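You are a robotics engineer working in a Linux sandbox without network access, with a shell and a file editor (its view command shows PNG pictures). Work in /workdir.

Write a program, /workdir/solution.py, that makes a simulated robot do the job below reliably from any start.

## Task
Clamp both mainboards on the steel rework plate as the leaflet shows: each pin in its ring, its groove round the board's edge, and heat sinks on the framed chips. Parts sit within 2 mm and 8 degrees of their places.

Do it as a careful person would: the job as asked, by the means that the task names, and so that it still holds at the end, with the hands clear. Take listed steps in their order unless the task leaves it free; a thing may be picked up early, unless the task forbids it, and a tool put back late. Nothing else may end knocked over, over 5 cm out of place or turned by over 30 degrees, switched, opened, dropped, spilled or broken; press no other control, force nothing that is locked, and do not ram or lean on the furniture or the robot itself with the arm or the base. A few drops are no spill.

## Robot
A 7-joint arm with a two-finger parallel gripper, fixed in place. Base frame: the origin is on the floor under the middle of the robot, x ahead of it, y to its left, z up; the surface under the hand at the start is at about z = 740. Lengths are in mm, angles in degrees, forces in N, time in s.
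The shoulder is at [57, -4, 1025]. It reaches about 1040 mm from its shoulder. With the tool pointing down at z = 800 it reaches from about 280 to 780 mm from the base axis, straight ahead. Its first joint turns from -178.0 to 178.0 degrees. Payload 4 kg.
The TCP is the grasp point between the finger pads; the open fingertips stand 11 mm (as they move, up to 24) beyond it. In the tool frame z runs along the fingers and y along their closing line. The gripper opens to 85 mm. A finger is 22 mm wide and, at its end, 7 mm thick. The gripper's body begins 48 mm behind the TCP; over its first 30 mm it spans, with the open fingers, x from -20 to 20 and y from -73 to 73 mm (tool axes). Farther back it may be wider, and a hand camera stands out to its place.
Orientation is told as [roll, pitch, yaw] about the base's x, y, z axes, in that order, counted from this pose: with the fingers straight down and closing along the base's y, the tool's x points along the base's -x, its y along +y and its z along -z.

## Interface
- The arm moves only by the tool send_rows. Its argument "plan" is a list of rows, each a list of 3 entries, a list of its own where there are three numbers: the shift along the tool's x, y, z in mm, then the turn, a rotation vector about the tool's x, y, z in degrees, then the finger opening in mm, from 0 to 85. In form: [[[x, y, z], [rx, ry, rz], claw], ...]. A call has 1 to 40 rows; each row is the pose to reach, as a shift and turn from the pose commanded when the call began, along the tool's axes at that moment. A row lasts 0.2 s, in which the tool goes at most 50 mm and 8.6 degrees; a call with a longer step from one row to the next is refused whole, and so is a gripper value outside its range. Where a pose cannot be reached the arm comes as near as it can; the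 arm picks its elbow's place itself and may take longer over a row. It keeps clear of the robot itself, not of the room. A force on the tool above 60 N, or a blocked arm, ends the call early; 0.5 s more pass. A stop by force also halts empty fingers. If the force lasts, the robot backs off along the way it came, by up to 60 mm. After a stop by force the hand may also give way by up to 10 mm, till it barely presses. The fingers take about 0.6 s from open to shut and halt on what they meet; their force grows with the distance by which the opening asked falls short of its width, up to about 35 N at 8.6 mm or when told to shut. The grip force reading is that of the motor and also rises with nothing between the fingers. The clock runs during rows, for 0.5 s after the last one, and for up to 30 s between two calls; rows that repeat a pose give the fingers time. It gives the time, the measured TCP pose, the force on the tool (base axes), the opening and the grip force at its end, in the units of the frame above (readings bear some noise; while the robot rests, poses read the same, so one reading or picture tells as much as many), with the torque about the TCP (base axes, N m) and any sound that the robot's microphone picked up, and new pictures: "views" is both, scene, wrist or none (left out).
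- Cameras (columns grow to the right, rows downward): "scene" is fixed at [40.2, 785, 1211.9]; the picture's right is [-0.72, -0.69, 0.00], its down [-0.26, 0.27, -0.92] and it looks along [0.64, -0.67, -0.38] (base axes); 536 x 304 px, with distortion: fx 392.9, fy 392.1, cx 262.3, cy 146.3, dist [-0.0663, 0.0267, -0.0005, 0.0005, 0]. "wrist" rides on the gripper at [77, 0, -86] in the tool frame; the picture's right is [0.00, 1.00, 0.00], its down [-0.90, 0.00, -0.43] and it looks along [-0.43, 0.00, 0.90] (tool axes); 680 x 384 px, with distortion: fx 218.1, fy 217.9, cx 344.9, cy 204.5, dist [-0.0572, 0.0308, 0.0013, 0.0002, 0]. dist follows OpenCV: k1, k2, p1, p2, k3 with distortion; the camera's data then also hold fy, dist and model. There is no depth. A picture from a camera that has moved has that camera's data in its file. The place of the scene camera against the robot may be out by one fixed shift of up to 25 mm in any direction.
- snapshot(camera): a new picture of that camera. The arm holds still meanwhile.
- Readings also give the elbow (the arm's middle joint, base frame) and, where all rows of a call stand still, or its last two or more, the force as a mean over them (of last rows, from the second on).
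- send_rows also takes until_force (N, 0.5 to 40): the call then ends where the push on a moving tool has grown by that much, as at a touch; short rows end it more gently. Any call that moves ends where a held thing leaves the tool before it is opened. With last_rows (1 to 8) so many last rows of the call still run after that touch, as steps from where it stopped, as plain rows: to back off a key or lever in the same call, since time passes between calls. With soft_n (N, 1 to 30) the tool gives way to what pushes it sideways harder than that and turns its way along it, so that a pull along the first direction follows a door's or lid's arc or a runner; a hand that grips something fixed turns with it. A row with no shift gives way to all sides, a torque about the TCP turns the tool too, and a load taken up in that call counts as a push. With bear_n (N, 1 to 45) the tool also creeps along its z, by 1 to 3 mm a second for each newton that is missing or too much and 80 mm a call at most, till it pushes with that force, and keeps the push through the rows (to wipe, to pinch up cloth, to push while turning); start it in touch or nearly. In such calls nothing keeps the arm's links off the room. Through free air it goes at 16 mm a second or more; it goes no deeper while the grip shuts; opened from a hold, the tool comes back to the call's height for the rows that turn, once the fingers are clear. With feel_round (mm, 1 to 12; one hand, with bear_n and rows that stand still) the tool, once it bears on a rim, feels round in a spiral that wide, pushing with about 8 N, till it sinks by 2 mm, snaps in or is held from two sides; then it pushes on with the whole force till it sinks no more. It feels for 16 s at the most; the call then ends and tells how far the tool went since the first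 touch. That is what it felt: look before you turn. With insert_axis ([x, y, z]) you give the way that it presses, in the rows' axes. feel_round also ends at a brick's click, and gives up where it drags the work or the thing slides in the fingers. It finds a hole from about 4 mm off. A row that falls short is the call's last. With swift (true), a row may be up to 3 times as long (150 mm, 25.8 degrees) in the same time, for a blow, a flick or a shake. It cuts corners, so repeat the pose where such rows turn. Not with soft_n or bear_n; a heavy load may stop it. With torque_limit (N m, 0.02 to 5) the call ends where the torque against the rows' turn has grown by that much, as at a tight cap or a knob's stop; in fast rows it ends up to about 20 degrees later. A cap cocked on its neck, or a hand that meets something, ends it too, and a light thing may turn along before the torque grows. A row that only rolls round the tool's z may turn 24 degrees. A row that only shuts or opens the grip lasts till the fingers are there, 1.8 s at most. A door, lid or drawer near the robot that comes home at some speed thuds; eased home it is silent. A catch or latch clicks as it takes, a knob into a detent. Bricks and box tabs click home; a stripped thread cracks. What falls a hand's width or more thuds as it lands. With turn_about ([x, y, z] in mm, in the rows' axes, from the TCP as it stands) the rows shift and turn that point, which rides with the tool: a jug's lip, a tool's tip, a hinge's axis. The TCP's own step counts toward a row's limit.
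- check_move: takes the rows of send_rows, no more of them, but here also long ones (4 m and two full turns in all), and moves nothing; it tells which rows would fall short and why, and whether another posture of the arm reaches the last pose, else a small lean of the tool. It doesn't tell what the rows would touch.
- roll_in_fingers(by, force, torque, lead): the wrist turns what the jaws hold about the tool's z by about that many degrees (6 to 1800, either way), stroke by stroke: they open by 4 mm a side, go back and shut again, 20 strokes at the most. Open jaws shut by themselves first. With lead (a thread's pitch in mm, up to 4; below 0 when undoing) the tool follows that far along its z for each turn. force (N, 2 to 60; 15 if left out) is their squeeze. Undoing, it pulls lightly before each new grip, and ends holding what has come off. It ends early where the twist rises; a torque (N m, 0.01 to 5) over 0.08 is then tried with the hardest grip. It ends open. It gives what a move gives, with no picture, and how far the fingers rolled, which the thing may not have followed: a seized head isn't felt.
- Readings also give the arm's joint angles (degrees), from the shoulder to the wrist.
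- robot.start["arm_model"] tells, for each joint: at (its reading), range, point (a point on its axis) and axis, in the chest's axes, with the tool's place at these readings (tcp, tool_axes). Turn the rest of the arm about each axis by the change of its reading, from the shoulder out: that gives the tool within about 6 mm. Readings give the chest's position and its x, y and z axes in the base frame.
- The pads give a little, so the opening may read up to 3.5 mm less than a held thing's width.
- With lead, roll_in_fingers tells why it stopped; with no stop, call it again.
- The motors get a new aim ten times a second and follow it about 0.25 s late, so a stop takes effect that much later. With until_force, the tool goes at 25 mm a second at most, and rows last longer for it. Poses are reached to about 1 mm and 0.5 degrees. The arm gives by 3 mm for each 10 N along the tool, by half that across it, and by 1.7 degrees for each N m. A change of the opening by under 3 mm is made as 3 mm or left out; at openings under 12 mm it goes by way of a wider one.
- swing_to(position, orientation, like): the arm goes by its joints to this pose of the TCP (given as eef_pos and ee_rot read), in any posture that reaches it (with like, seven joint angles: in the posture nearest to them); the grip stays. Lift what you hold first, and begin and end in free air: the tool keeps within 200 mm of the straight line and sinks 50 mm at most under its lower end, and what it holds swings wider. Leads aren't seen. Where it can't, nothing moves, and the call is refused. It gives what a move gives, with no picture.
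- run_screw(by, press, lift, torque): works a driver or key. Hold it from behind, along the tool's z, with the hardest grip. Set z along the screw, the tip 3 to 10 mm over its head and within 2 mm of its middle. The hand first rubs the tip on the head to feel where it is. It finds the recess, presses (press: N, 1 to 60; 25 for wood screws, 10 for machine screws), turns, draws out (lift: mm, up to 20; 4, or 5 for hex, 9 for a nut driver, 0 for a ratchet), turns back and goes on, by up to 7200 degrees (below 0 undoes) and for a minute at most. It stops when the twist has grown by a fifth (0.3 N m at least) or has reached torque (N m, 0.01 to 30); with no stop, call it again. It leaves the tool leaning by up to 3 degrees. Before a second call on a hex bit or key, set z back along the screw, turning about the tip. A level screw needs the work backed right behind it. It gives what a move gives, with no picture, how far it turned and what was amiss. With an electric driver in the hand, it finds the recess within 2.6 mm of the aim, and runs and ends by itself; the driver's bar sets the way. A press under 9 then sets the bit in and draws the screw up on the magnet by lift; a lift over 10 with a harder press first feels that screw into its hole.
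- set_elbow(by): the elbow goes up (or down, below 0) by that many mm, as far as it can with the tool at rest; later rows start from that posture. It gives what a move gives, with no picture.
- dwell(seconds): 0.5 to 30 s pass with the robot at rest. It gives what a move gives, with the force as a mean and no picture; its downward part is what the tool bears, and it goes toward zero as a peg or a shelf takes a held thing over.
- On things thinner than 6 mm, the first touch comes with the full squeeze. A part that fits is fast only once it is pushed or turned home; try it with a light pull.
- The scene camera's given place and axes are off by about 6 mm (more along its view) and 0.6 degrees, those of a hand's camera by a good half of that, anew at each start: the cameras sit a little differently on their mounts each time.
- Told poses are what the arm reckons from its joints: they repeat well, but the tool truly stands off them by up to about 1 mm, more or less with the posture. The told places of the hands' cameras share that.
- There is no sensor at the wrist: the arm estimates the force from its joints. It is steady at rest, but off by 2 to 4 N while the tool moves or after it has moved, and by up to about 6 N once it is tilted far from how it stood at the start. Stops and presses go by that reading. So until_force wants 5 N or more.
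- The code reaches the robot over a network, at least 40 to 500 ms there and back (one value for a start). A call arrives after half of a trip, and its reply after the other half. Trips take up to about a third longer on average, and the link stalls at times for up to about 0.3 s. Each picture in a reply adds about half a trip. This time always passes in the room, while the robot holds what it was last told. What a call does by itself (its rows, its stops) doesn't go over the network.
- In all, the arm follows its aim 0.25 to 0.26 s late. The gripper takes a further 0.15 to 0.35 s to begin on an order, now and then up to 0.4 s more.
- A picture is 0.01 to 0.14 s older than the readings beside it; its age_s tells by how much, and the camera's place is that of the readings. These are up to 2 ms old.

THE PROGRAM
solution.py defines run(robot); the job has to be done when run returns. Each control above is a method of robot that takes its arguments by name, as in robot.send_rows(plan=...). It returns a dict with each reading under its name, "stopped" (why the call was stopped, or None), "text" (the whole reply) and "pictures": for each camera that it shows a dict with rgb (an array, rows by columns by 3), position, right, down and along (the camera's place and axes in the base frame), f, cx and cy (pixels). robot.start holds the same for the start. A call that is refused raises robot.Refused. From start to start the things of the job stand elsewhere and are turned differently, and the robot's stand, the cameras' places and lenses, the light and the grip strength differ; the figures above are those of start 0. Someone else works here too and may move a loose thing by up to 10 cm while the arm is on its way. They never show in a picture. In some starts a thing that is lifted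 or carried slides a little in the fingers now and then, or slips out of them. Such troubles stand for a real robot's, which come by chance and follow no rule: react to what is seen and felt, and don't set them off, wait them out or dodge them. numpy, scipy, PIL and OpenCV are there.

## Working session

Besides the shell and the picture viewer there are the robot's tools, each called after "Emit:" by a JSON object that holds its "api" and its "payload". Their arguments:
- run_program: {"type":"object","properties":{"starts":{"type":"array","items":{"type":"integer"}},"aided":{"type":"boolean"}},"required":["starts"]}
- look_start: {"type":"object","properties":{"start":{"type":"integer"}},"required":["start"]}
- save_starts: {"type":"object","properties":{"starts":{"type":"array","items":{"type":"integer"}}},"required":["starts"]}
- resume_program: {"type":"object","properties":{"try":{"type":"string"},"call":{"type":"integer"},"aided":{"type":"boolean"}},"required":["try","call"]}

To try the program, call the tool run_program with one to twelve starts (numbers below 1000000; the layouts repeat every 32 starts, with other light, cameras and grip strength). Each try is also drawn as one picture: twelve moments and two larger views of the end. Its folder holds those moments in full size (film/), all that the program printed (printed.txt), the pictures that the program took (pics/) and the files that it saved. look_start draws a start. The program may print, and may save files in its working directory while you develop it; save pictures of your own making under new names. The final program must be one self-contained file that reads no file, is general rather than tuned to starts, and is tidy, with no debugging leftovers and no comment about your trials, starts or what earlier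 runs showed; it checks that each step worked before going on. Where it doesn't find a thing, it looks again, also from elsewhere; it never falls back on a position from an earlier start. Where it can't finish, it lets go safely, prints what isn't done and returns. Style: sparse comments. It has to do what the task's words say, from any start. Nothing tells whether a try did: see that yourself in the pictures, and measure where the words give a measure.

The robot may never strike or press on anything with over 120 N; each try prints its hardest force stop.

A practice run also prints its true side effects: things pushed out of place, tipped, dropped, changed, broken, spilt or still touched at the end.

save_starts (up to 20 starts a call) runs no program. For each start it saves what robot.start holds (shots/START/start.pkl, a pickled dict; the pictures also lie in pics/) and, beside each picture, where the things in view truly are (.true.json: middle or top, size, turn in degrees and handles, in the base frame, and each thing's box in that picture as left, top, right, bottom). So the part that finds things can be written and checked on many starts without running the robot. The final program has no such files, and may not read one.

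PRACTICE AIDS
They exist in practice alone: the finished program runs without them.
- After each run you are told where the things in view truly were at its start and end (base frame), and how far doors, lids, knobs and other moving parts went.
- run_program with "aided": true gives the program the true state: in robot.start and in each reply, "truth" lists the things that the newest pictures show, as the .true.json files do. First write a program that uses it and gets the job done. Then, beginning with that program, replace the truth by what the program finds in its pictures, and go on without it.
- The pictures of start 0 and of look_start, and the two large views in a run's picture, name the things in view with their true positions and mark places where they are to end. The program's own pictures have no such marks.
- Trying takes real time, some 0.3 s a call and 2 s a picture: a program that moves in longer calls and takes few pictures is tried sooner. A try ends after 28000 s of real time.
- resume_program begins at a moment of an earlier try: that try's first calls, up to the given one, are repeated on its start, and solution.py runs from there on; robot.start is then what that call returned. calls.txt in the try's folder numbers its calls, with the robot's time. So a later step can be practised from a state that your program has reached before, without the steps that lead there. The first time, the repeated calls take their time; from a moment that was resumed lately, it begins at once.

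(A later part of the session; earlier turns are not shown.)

```bash
cd /workdir && cat src/a_geom.py src/b_view.py src/b_w_things.py
```

```text
"""Clamps both mainboards on the rework plate: boards, then their pins, then the heat sinks."""
import copy
import itertools
from collections import Counter
from dataclasses import dataclass, replace
from functools import cache

import cv2
import numpy as np
from scipy.ndimage import map_coordinates, median_filter
from scipy.optimize import least_squares
from scipy.spatial.transform import Rotation

UP = np.array([0.0, 0.0, 1.0])
TOOL_DOWN = np.diag([-1.0, 1.0, -1.0])
CAMERA = np.array([77.0, 0.0, -86.0])


class Failed(Exception):
    """A step did not work."""


def vec(*values):
    return np.array(values, float)


def unit(v):
    return v / np.linalg.norm(v)


def spin(turn):
    return cv2.Rodrigues(np.radians(np.asarray(turn, float)))[0]


def rotvec(R):
    return Rotation.from_matrix(R).as_rotvec(degrees=True)


def rz(angle):
    return spin([0, 0, angle])


def turn_between(A, B):
    return np.degrees(np.arccos(np.clip(((A * B).sum() - 1) / 2, -1, 1)))


def heading(v):
    return np.degrees(np.arctan2(v[1], v[0]))


def wrap(angle, period=360):
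    return (angle + period / 2) % period - period / 2


def angle_between(a, b):
    return np.degrees(np.arccos(np.clip(np.dot(a, b), -1, 1)))


def align(a, b):
    """The least rotation that takes unit vector a to b."""
    axis = np.cross(a, b)
    return spin(axis / (np.linalg.norm(axis) + 1e-12) * angle_between(a, b))


def tool(yaw, tilt=0.0, toward=0.0):
    """Fingers down at that yaw, then leant so that they point toward that heading."""
    return spin(tilt * rz(toward) @ [0, -1, 0]) @ rz(yaw) @ TOOL_DOWN


def tip_length(opening):
    """How far the fingertips stand beyond the TCP."""
    return 10.9 + 0.957 * (np.sqrt(57.15 ** 2 - (opening / 2 - 4.9) ** 2) - 43.04)


def lattice(*axes):
    return np.stack(np.meshgrid(*axes, indexing="ij"), -1).reshape(-1, len(axes)).astype(float)


def disc(radius):
    return cv2.getStructuringElement(cv2.MORPH_ELLIPSE, (2 * radius + 1,) * 2)


def opened(mask, radius):
    return cv2.morphologyEx(mask.astype(np.uint8), cv2.MORPH_OPEN, disc(radius))


def closed(mask, radius):
    return cv2.morphologyEx(mask.astype(np.uint8), cv2.MORPH_CLOSE, disc(radius))


def teal(rgb):
    r, g, b = np.moveaxis(rgb, -1, 0).astype(np.float32)
    return (2 * r < np.minimum(g, b)) & (abs(g - b) < 0.25 * g) & (g > 40)


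@dataclass
class Pose:
    p: np.ndarray
    R: np.ndarray

    def __call__(self, points):
        return np.asarray(points, float) @ self.R.T + self.p

    def __matmul__(self, other):
        return Pose(self(other.p), self.R @ other.R)

    def local(self, points):
        return (np.asarray(points, float) - self.p) @ self.R

    def inverse(self):
        return Pose(-self.p @ self.R, self.R.T)

    def shifted(self, shift):
        return Pose(self.p + shift, self.R)

    def turned(self, R):
        return Pose(self.p, self.R @ R)

    def at_height(self, z):
        return Pose(vec(*self.p[:2], z), self.R)

    def levelled(self):
        return Pose(self.p, rz(self.yaw))

    def nudged(self, x):
        """Shifted by x[:3] and turned by x[3:], along its own axes."""
        return Pose(self(x[:3]), self.R @ spin(x[3:6]))

    @property
    def yaw(self):
        return heading(self.R[:, 0])

    @property
    def tilt(self):
        return angle_between(self.R[:, 2], UP)



RED, BLUE, WARM, WHITE, BRIGHT, TAN = range(6)


def hand_pieces(opening):
    """Convex pieces of the hand that stand in the wrist camera's view, in the tool frame."""
    tip, half = tip_length(opening), opening / 2
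    pad = lattice([-11, 11], [half + 0.5, half + 7.5], [tip, tip - 38])
    link = np.vstack([lattice([-7, 7], [half + 13], [tip - 6]), lattice([-14, 14], [half + 4, half + 22], [tip - 40]),
                      lattice([-19, 19], [half / 2 + 2, half / 2 + 50], [-52, -62])])
    return pad, link, pad * [1, -1, 1], link * [1, -1, 1], lattice([-20, 24], [-35, 35], [-55, -65])


class View:
    """A wrist picture. The camera's told place is corrected by the shared array mount."""

    def __init__(self, picture, hand, opening, mount):
        axes = Rotation.from_matrix(np.c_[picture["right"], picture["down"], picture["along"]]).as_matrix()
        self.told, self.hand, self.mount = Pose(vec(*picture["position"]), axes), hand, mount
        self.focal, self.middle, self.dist = vec(picture["f"], picture["fy"]), vec(picture["cx"], picture["cy"]), picture["dist"]
        self.rgb = picture["rgb"]
        mat = self.rgb[teal(self.rgb)]
        self.gain = (120 / np.median(mat, axis=0)[[1, 1, 2]] if len(mat) > 500 else np.ones(3)).astype(np.float32)
        r, g, b = cv2.GaussianBlur(self.rgb * self.gain, (0, 0), 0.5).transpose(2, 0, 1)
        self.layers = np.stack([r - g, b - r, r - b, np.minimum(r, np.minimum(g, b)), (r + 2 * g) / 3, r])
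        self.clear = np.pad(np.ones(np.subtract(r.shape, 6), np.uint8), 3)
        self.hide(hand(piece) for piece in hand_pieces(opening))

    def hide(self, solids):
        mask = np.ones_like(self.clear)
        for points in solids:
            if self.camera.local(points)[:, 2].min() > 5:
                cv2.fillConvexPoly(mask, cv2.convexHull(self.project(points).round().astype(np.int32)), 0)
        self.clear = self.clear & cv2.erode(mask, disc(1))

    def without(self, things):
        """The same picture, with what these things cover left out."""
        other = copy.copy(self)
        other.hide(thing.pose(thing.kind.hull(0.3)) for thing in things)
        return other

    def moved(self, pose):
        other = copy.copy(self)
        other.told = pose @ self.told
        return other

    @property
    def camera(self):
        return self.told.nudged(self.mount)

    def project(self, points):
        c = self.camera.local(points)
        xy = c[..., :2] / np.maximum(c[..., 2:], 1)
        x, y = xy[..., 0], xy[..., 1]
        k1, k2, p1, p2, k3 = self.dist
        s = np.minimum(x * x + y * y, 5)
        tangential = np.stack([2 * p1 * x * y + p2 * (s + 2 * x * x), p1 * (s + 2 * y * y) + 2 * p2 * x * y], -1)
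        return (xy * (1 + s * (k1 + s * (k2 + s * k3)))[..., None] + tangential) * self.focal + self.middle

    def sees(self, pixels):
        u, v = np.moveaxis(np.clip(np.round(pixels), 0, np.array(self.clear.shape[::-1]) - 1).astype(int), -1, 0)
        return self.clear[v, u] > 0

    def sample(self, layer, pixels):
        u, v = np.moveaxis(pixels, -1, 0)
        return map_coordinates(self.layers, np.broadcast_arrays(layer, v, u), order=1, mode="nearest")

    def colours(self, points):
        """The colours at a grid of points, and whether each is in sight."""
        pixels = self.project(points).astype(np.float32)
        return cv2.remap(self.rgb, pixels, None, cv2.INTER_LINEAR) * self.gain, self.sees(pixels)


@dataclass
class Lines:
    """Stations on the bright lines of a thing's top, or on edges whose bright side lies along across."""
    points: np.ndarray
    across: np.ndarray
    layer: np.ndarray
    gap: np.ndarray
    edge: np.ndarray

    @staticmethod
    def of(points, across, layer, gap, edge=False):
        n = len(points)
        return Lines(points, np.broadcast_to(across, (n, 3)), np.full(n, layer), np.full(n, gap), np.full(n, edge))

    @staticmethod
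    def ring(centre, radius, layer, gap):
        out = np.array([rz(a)[:, 0] for a in range(0, 360, 15)])
        return Lines.of(centre + radius * out, out, layer, gap)

    @staticmethod
    def frame(centre, half, count, layer, gap, edge=False):
        sides = [np.c_[np.ones(count), np.linspace(-0.8, 0.8, count), np.zeros(count)] @ rz(a).T for a in range(0, 360, 90)]
        return Lines.join(Lines.of(centre + side * vec(*half, 0), -side.mean(0), layer, gap, edge) for side in sides)

    @staticmethod
    def join(pieces):
        return Lines(*map(np.concatenate, zip(*(vars(x).values() for x in pieces))))

    def moved(self, pose):
        return replace(self, points=pose(self.points), across=self.across @ pose.R.T)

    def only(self, keep):
        return Lines(*(x[keep] for x in vars(self).values()))

    def probe(self, view, pose):
        """Pixels of the stations, with the normal and the line's reach there."""
        at, along, across = view.project(pose(self.points + 0.1 * np.stack([0 * self.across, np.cross(UP, self.across), self.across])))
        normal = (along - at)[:, ::-1] * [1, -1] / (np.linalg.norm(along - at, axis=1, keepdims=True) + 1e-9)
        scale = 10 * ((across - at) * normal).sum(1)
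        return at, normal * np.sign(scale)[:, None], np.maximum(abs(scale) * self.gap, 1.3)[:, None]

    def shown(self, view, pose, at):
        """Which stations are in sight; an edge counts only where it is the thing's outline."""
        return view.sees(at) & ~(self.edge & (self.across @ unit(pose.local(view.camera.p)) < -0.1))

    def contrast(self, view, at, step):
        """Two measures of how the lines stand out at these pixels: a smooth one and a strict one."""
        low, mid, high = (view.sample(self.layer, at + k * step) for k in (-1, 0, 1))
        return (np.where(self.edge, high - low, mid - (low + high) / 2),
                np.where(self.edge, np.minimum(high - mid, mid - low), mid - np.maximum(low, high)))

    def scores(self, views, pose, shifts=np.zeros((1, 3))):
        """From 0 (absent) to 1: how well the lines show with the thing at each shift from pose."""
        total, count = 0, 0
        for view in views:
            _, normal, gap = self.probe(view, pose)
            at = view.project(pose(self.points) + shifts[:, None])
            strict, seen = np.maximum(self.contrast(view, at, normal * gap)[1], 0), self.shown(view, pose, at)
            total, count = total + (seen * strict / (strict + 6)).sum(1), count + seen.sum(1)
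        return total / np.maximum(count, 0.4 * len(self.points))

    def search(self, views, pose, reach, step, turns=(0,)):
        """The best level shift and turn from pose, and its score."""
        span = np.arange(-(reach // step), reach // step + 1) * step
        shifts = lattice(span, span, [0])
        poses = [Pose(pose.p, rz(turn) @ pose.R) for turn in turns]
        scores = np.array([self.scores(views, x, shifts) for x in poses])
        i, j = np.unravel_index((scores - 0.04 * np.linalg.norm(shifts, axis=1) / reach).argmax(), scores.shape)
        return poses[i].shifted(shifts[j]), scores[i, j]

    def trace(self, view, pose, reach):
        """How far from each station its line lies in the picture, and the weight of that finding."""
        at, normal, gap = self.probe(view, pose)
        offsets = np.arange(-reach, reach + 0.1, 0.25)
        smooth, strict = self.contrast(view, at + offsets[:, None, None] * normal, normal * gap)
        best, n = smooth.argmax(0), np.arange(len(at))
        inner = np.clip(best, 1, len(offsets) - 2)
        a, b, c = smooth[inner - 1, n], smooth[inner, n], smooth[inner + 1, n]
        strength = np.maximum(strict[inner, n], 0) * (best == inner) * self.shown(view, pose, at)
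        return at, normal, offsets[inner] + np.clip(0.125 * (c - a) / np.maximum(2 * b - a - c, 1e-6), -0.25, 0.25), strength / (strength + 12)

    def fit(self, views, guess, slack):
        """Refines a pose; slack is the doubt per axis. Also gives the share of the lines in sight that are met."""
        slack, x = vec(*slack), np.zeros(6)
        for reach in (2.0, 1.5, 1.25):
            pose = guess.nudged(x * slack)
            traces = [self.trace(view, pose, reach) for view in views]
            at, normal, offset, strength = map(np.concatenate, zip(*traces))
            moved = [np.concatenate([view.project(pose.nudged(step)(self.points)) for view in views]) for step in np.diag(slack / 100)]
            J, miss = 100 * ((moved - at) * normal).sum(2).T, offset
            for scale in (1.0, 0.6, 0.4, 0.3, 0.3):
                weight = strength / (1 + (miss / scale) ** 2) / 0.3 ** 2
                change = np.linalg.solve(J.T * weight @ J + np.eye(6), J.T * weight @ offset - x)
                miss = offset - J @ change
            x += change
        seen = np.concatenate([self.shown(view, pose, trace[0]) for view, trace in zip(views, traces)])
        return guess.nudged(x * slack), ((abs(miss) < 0.5) & (strength > 0.25)).sum() / max(seen.sum(), min(0.3 * len(self.points), 45))


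BEVEL = 1.6
FIN_PITCH = 7 / 24
SEAT = 0.15  # height of a chip's top over the middle of a board
SINK_SLIDE = 1.8


@dataclass(eq=False)
class Kind:
    """A sort of thing. Its frame has the origin in its middle and z up; a heat sink's fins run along y."""
    colour: str
    family: str
    size: np.ndarray
    top: Lines

    @property
    def round(self):
        return self.family == "pin"

    @cache
    def hull(self, grown=0.0):
        x, y, z = self.size / 2 + grown
        if self.round:
            return np.array([rz(a) @ [x, 0, h] for a in range(0, 360, 10) for h in (-z, z)])
        return lattice([-x, x], [-y, y], [-z, z])

    def depth(self, R):
        """How far it reaches below its middle in that attitude."""
        return (self.hull() @ R[2]).max()

    def at_rest(self, R):
        """The nearest attitude in which it stays put on a level top."""
        up = R[2]
        if self.round and abs(up[2]) < 0.7:
            face = unit(up * [1, 1, 0])
        else:
            face = np.sign(up) * (np.arange(3) == (2 if self.round else abs(up).argmax()))
        return align(R @ face, UP) @ R


@dataclass(eq=False)
class Thing:
    kind: Kind
    pose: Pose
    sure: bool = False
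    failures: int = 0


@dataclass(eq=False)
class Place:
    """Where a thing belongs, in the plate's frame. A pin's x points away from its board."""
    name: str
    kind: Kind
    pose: Pose
    board: "Place" = None

    @property
    def inward(self):
        return np.sign(self.board.pose.p - self.pose.p) * [1, 1, 0]

    def entry(self):
        """How the thing is set down before it is slid home, relative to its place: a pin outside its ring,
        a heat sink leant onto one corner, which keeps the fingers off the pins."""
        if self.kind.family != "sink":
            return Pose(vec(8 * self.kind.round, 0, 0), np.eye(3))
        corner, R = (self.inward - UP) * self.kind.size / 2, spin(14 * unit(np.cross(UP, self.inward)))
        return Pose(corner - R @ corner - SINK_SLIDE * self.inward, R)


def sink_kind(width):
    fins, along = width * FIN_PITCH * vec(-1.5, -0.5, 0.5, 1.5), width * np.linspace(-0.35, 0.35, 5)
    lines = [Lines.of(lattice(fins, along, [5.5]), vec(1, 0, 0), BRIGHT, width * FIN_PITCH / 2)]
    for s in (-1, 1):
        lines.append(Lines.of(lattice(np.r_[fins - 0.25, fins + 0.25], [s * width / 2], [5.5]), vec(0, -s, 0), WARM, 0.9, True))
        lines.append(Lines.of(lattice([s * width / 2], along, [5.5]), vec(-s, 0, 0), WARM, 0.9, True))
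    return Kind("copper", "sink", vec(width, width, 11), Lines.join(lines))


PINS = {colour: Kind(colour, "pin", vec(15, 15, 16), Lines.ring(8 * UP, 3.65, WHITE, 1.8)) for colour in ("red", "blue", "yellow")}
LARGE, SMALL = sink_kind(16), sink_kind(11)
WARM_KINDS = [LARGE, SMALL, PINS["yellow"]]


def leaflet_steps():
    """The places, step by step as on the leaflet."""
    layout = {"customer": ("grey", -55.4, [(-6, 15), (8, -20)],
                           [("yellow", 0, 15.75), ("blue", 0, -15.75), ("blue", 180, -2), ("red", 90, 6), ("red", 270, 4)]),
              "donor": ("green", 55.4, [(4, -16), (8, 21)], [("blue", 0, 6), ("blue", 180, 0), ("red", 90, -6), ("red", 270, -5)])}
    boards, pins, sinks = [], [], []
    for name, (colour, x, chips, rings) in layout.items():
        top = Lines.join([Lines.frame(vec(*chips[0], 1.46), (8.82, 8.82), 7, WHITE, 1.2),
                          Lines.frame(vec(*chips[1], 1.46), (6.33, 6.33), 5, WHITE, 1.2),
                          Lines.frame(-0.57 * UP, (22.42, 34.36), 12, TAN, 1.2)])
        board = Place(f"{name} board", Kind(colour, "board", vec(46, 70, 3.4), top), Pose(vec(x, 0, 5.7), np.eye(3)))
        boards.append([board])
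        pins.append([Place(f"{tint} pin of the {name} board", PINS[tint],
                           Pose(vec(x, 0, 8) + rz(side) @ [38.7 if side % 180 else 27.07, along, 0], rz(side)), board)
                     for tint, side, along in rings])
        sinks.append([Place(f"{size} heat sink of the {name} board", kind, board.pose.shifted([*chip, SEAT + 5.5]), board)
                      for size, kind, chip in zip(("large", "small"), (LARGE, SMALL), chips)])
    return boards + pins + sinks


STEPS = leaflet_steps()
PLACES = [place for step in STEPS for place in step]
BOARDS = [place for place in PLACES if place.kind.family == "board"]
PLATE_SIZE = vec(224, 136, 6)
RINGS = [Lines.ring(place.pose.p * [1, 1, 0], 8.67, {"red": RED, "blue": BLUE, "yellow": WARM}[place.kind.colour], 1.4)
         for place in PLACES if place.kind.round]
PLATE = Lines.join(RINGS + [Lines.frame(-0.15 * UP, (111.6, 67.67), 16, RED, 1.2, True)])
ATTITUDES = [rz(a) @ spin(b * axis) for a in range(0, 360, 15) for b in (0, 25, 45, 65, 90) for axis in (vec(1, 0, 0), vec(0.7, 0.7, 0))]
QUARTER_TURNS = Rotation.create_group("O").as_matrix().round()
FIRM = 1e-3


def painted(colour, rgb):
    """Where a picture shows a part of that colour, with its flanks, which mirror the mat."""
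    r, g, b = np.moveaxis(rgb, -1, 0)
    if colour == "red":
        return (r > 1.35 * np.maximum(g, b) + 8) & (g < 1.25 * b + 8) | (np.maximum(g, b) < 28)
    if colour == "blue":
        return (b > 1.3 * g + 8) & (b > 1.35 * r)
    return (g > 1.13 * b + 3) & ((r > 0.9 * g) | (g < 80) | (b < 0.3 * g))


def tangent_planes(view, colour, point):
    """Planes through the camera that touch the outline of the part nearest to point, as normals and offsets."""
    eye = view.camera.p
    distance, axes = np.linalg.norm(point - eye), align(-UP, unit(point - eye))
    span = np.arange(-27, 27.1, 0.3)
    flat = lattice(span, span, [0]).reshape(len(span), len(span), 3)
    rgb, seen = view.colours(point + flat @ axes.T)
    mask = opened(closed(painted(colour, cv2.GaussianBlur(rgb, (0, 0), 1.2)) & seen, 2), 4)
    _, labels, stats, middles = cv2.connectedComponentsWithStats(cv2.dilate(mask, disc(9)))
    off = np.linalg.norm(middles * 0.3 - 27, axis=1) + 100 * (stats[:, cv2.CC_STAT_AREA] < 1500)
    if off[1:].min(initial=100) > 15:
        return None
    region = (labels == 1 + off[1:].argmin()) & (mask > 0)
    ways = np.array([rz(a)[:, 0] for a in range(0, 360, 12)])
    reach = flat[region] @ ways.T
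    whole = cv2.erode(seen.astype(np.uint8), disc(5))[region][reach.argmax(0)] > 0
    if whole.mean() < 0.5:
        return None
    normals = (ways + np.outer(reach.max(0) / distance, UP))[whole] @ axes.T
    normals /= np.linalg.norm(normals, axis=1, keepdims=True)
    return normals, normals @ eye


def fit_solid(kind, planes, attitudes, floor=None):
    """The pose in which the solid touches all the planes, and the miss. On a floor it may only turn about the upright."""
    normals, offsets = map(np.concatenate, zip(*planes))
    inverse = np.linalg.pinv(normals)

    def room(R):
        return offsets - BEVEL - (normals @ R @ kind.hull(-BEVEL).T).max(1)

    def polish(R):
        def misses(x):
            rest = 0.002 * x[4:] if floor is None else [8 * (x[2] - floor - kind.depth(R)), 10 * x[4], 10 * x[5]]
            return np.r_[room(spin(x[4:]) @ R) - normals @ x[:3] - x[3], 3 * x[3], rest]

        start = np.r_[inverse @ room(R), np.zeros(4)]
        if floor is not None:
            start[2] = floor + kind.depth(R)
        found = least_squares(misses, start, loss="soft_l1", f_scale=0.4, x_scale=[1, 1, 1, 1, 8, 8, 8], max_nfev=25)
        return Pose(found.x[:3], spin(found.x[4:]) @ R), abs(found.fun).mean()

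    likely = sorted(attitudes, key=lambda R: (room(R) - normals @ (inverse @ room(R))).std())[:3]
    return min(map(polish, likely), key=lambda x: x[1])


def facing(view, pose, normal):
    return unit(view.camera.p - pose.p) @ pose.R @ normal


def fin_evidence(kind, views, pose):
    """Positive where the faces that should show fins in that pose do."""
    width, total = kind.size[0], 0
    phase = np.linspace(-1.4375, 1.4375, 24)
    x = phase * width * FIN_PITCH
    patches = [(UP, lattice(x, s * width * np.linspace(0.15, 0.38, 5), [5.5])) for s in (-1, 1)]
    patches += [(vec(0, s, 0), lattice(x, [s * width / 2], np.linspace(1.2, 4.2, 5))) for s in (-1, 1)]
    for view, (normal, points) in itertools.product(views, patches):
        profile = view.colours(pose(points).reshape(len(x), -1, 3))[0][..., 1].mean(1)
        ripple = profile - np.polyval(np.polyfit(x, profile, 2), x)
        swing = 2 * abs(ripple @ np.exp(2j * np.pi * phase)) / (profile + 10).sum()
        square_on = facing(view, pose, normal)
        total += np.clip(4 * (square_on - 0.45), 0, 1) * np.clip(12 * (1.01 - square_on), 0.3, 1) * (min(swing, 0.2) - 0.05)
    return 4 * total


def head_evidence(kind, views, pose):
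    """Positive where the pin's white ring and its groove lie as in that pose."""
    total = 0
    rim = np.array([rz(a) @ [7, 0, 0] for a in range(0, 360, 10)])
    for view in views:
        end_on = facing(view, pose, UP)
        if end_on > 0.45:
            total += kind.top.fit([view], pose, [1, 1, FIRM, FIRM, FIRM, FIRM])[1] - 0.4
        if abs(end_on) < 0.6:
            side = rim[facing(view, pose, rim.T) > -1]
            head, groove = (np.ptp(view.colours(pose([side + z * UP]))[0], axis=-1).mean() for z in (3.5, -3.5))
            total += (head - groove) / (head + groove + 10)
    return total


def upright_pin(kind, views, point, floors):
    """The pose of a pin of that kind that stands near point, by its white ring; None if there is none."""
    tries = [kind.top.search(views, Pose(vec(*point[:2], floor + 8), np.eye(3)), 7, 0.5) for floor in floors(point)]
    guess = max(tries, key=lambda x: x[1])[0]
    pose, share = kind.top.fit(views, guess, [1, 1, 1, FIRM, FIRM, FIRM])
    head = pose([[rz(a) @ [5.8, 0, 8] for a in range(0, 360, 20)]])
    coloured = np.mean([painted(kind.colour, view.colours(head)[0]) for view in views])
    note("   upright", kind.colour, pose.p, "dz %.2f share %.2f coloured %.2f" % (pose.p[2] - guess.p[2], share, coloured))  # dev
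    return pose.at_height(guess.p[2]) if share > 0.7 and coloured > 0.6 and abs(pose.p[2] - guess.p[2]) < 0.8 else None


def recognise(colour, views, point, floors):
    """The small part near point, and by how much its top is told from its other faces. None if no part fits."""
    pin = PINS.get(colour, PINS["yellow"])
    if pose := upright_pin(pin, views, point, floors):
        return Thing(pin, pose, True), 1
    outlines = [(view, tangent_planes(view, colour, point)) for view in views]
    views, planes = [v for v, x in outlines if x], [x for _, x in outlines if x]
    if len(views) < 2:
        return None, 0
    kinds = WARM_KINDS if colour in ("copper", "yellow") else [PINS[colour]]
    kind, pose, miss = min(((kind, *fit_solid(kind, planes, ATTITUDES)) for kind in kinds), key=lambda x: x[2])
    if miss > 0.8:
        return None, 0
    R = kind.at_rest(pose.R)
    foot = pose.p[2] - kind.depth(R)
    floor = min(floors(pose.p), key=lambda z: abs(z + 1 - foot))
    floor = floor if abs(floor + 1 - foot) < 3.5 else foot
    level, level_miss = fit_solid(kind, planes, [R], floor)
    if level_miss < 1.3 * miss + 0.1 or turn_between(R, pose.R) < 11:
        pose = Pose(level.p, kind.at_rest(level.R)).at_height(floor + kind.depth(R))
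    evidence = head_evidence if kind.round else fin_evidence
    turns = [np.eye(3), spin([180, 0, 0])] if kind.round else [Q for Q in QUARTER_TURNS if np.allclose(abs(Q) @ kind.size, kind.size)]
    ranked = sorted(((evidence(kind, views, pose.turned(Q)), pose.R @ Q) for Q in turns), key=lambda x: -x[0])
    score, R = ranked[0]
    rival = next(s for s, other in ranked if other[:, 2] @ R[:, 2] < 0.5 or abs(other[:, 1] @ R[:, 1]) < 0.5)
    if kind.round and abs(R[2, 2]) < 0.99:
        R = R @ rz(heading(R[2]))
    note("   recognise", colour, kind.size[0], pose.p, "up", R[:, 2], "miss %.2f/%.2f margin %.2f views %d" % (miss, level_miss, score - rival, len(views)))  # dev
    return Thing(kind, Pose(pose.p, R), True), score - rival


def recognise_board(kind, views, point, heights):
    """The board near point, sought in the first view and then fitted to all. None if it isn't there."""
    tries = [kind.top.search(views[:1], Pose(vec(*point[:2], z), np.eye(3)), 10, 1, range(0, 360, 3)) for z in heights]
    pose = max(tries, key=lambda x: x[1])[0]
    pose = kind.top.fit(views[:1], pose, [1, 1, 2, 3, 3, 2])[0]
    sight = views[0].camera.p - pose.p
    shifts = np.outer(np.arange(-8, 8, 0.4), sight / sight[2])
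    pose, share = kind.top.fit(views, pose.shifted(shifts[kind.top.scores(views[1:], pose, shifts).argmax()]), [1, 1, 1, 2, 2, 2])
    note("   board", kind.colour, [round(x[1], 2) for x in tries], pose.p, "yaw %.1f tilt %.1f share %.2f" % (pose.yaw, pose.tilt, share))  # dev
    height = min(heights, key=lambda z: abs(z - pose.p[2]))
    if pose.tilt < 2 and abs(height - pose.p[2]) < 1.5:
        pose = pose.levelled().at_height(height)
    return Thing(kind, pose, True) if share > 0.45 else None


def refine_held(kind, view, pose):
    """The pose of a thing in the fingers, or None. A heat sink's fins don't show from every side; then the given pose stands."""
    if kind.family == "sink":
        fins = kind.top.only(~kind.top.edge)
        shifts = np.outer(np.linspace(-0.45, 0.45, 13) * kind.size[0] * FIN_PITCH, pose.R[:, 0])
        found, share = fins.fit([view], pose.shifted(shifts[fins.scores([view], pose, shifts).argmax()]), [1] + [FIRM] * 5)
        note("   held share %.2f" % share)  # dev
        return found if share > 0.6 else pose
    turns, slack = ((0,), [1, 1] + [FIRM] * 4) if kind.round else ((-2, 0, 2), np.ones(6))
    found, share = kind.top.fit([view], kind.top.search([view], pose, 6, 0.4, turns)[0], slack)
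    note("   held share %.2f" % share)  # dev
    return found if share > 0.35 else None


def in_sight(thing, view):
    """Whether the view shows the thing where it is thought to be."""
    kind = thing.kind
    if kind.family == "board":
        return kind.top.fit([view], thing.pose, [1, 1, 1, FIRM, FIRM, 1])[1] > 0.4
    planes = tangent_planes(view, kind.colour, thing.pose.p)
    if planes is None:
        return False
    normals, offsets = planes
    miss = np.median(abs(offsets - BEVEL - (normals @ thing.pose(kind.hull(-BEVEL)).T).max(1)))
    note("   in sight %.2f" % miss)  # dev
    return miss < 1.5
```

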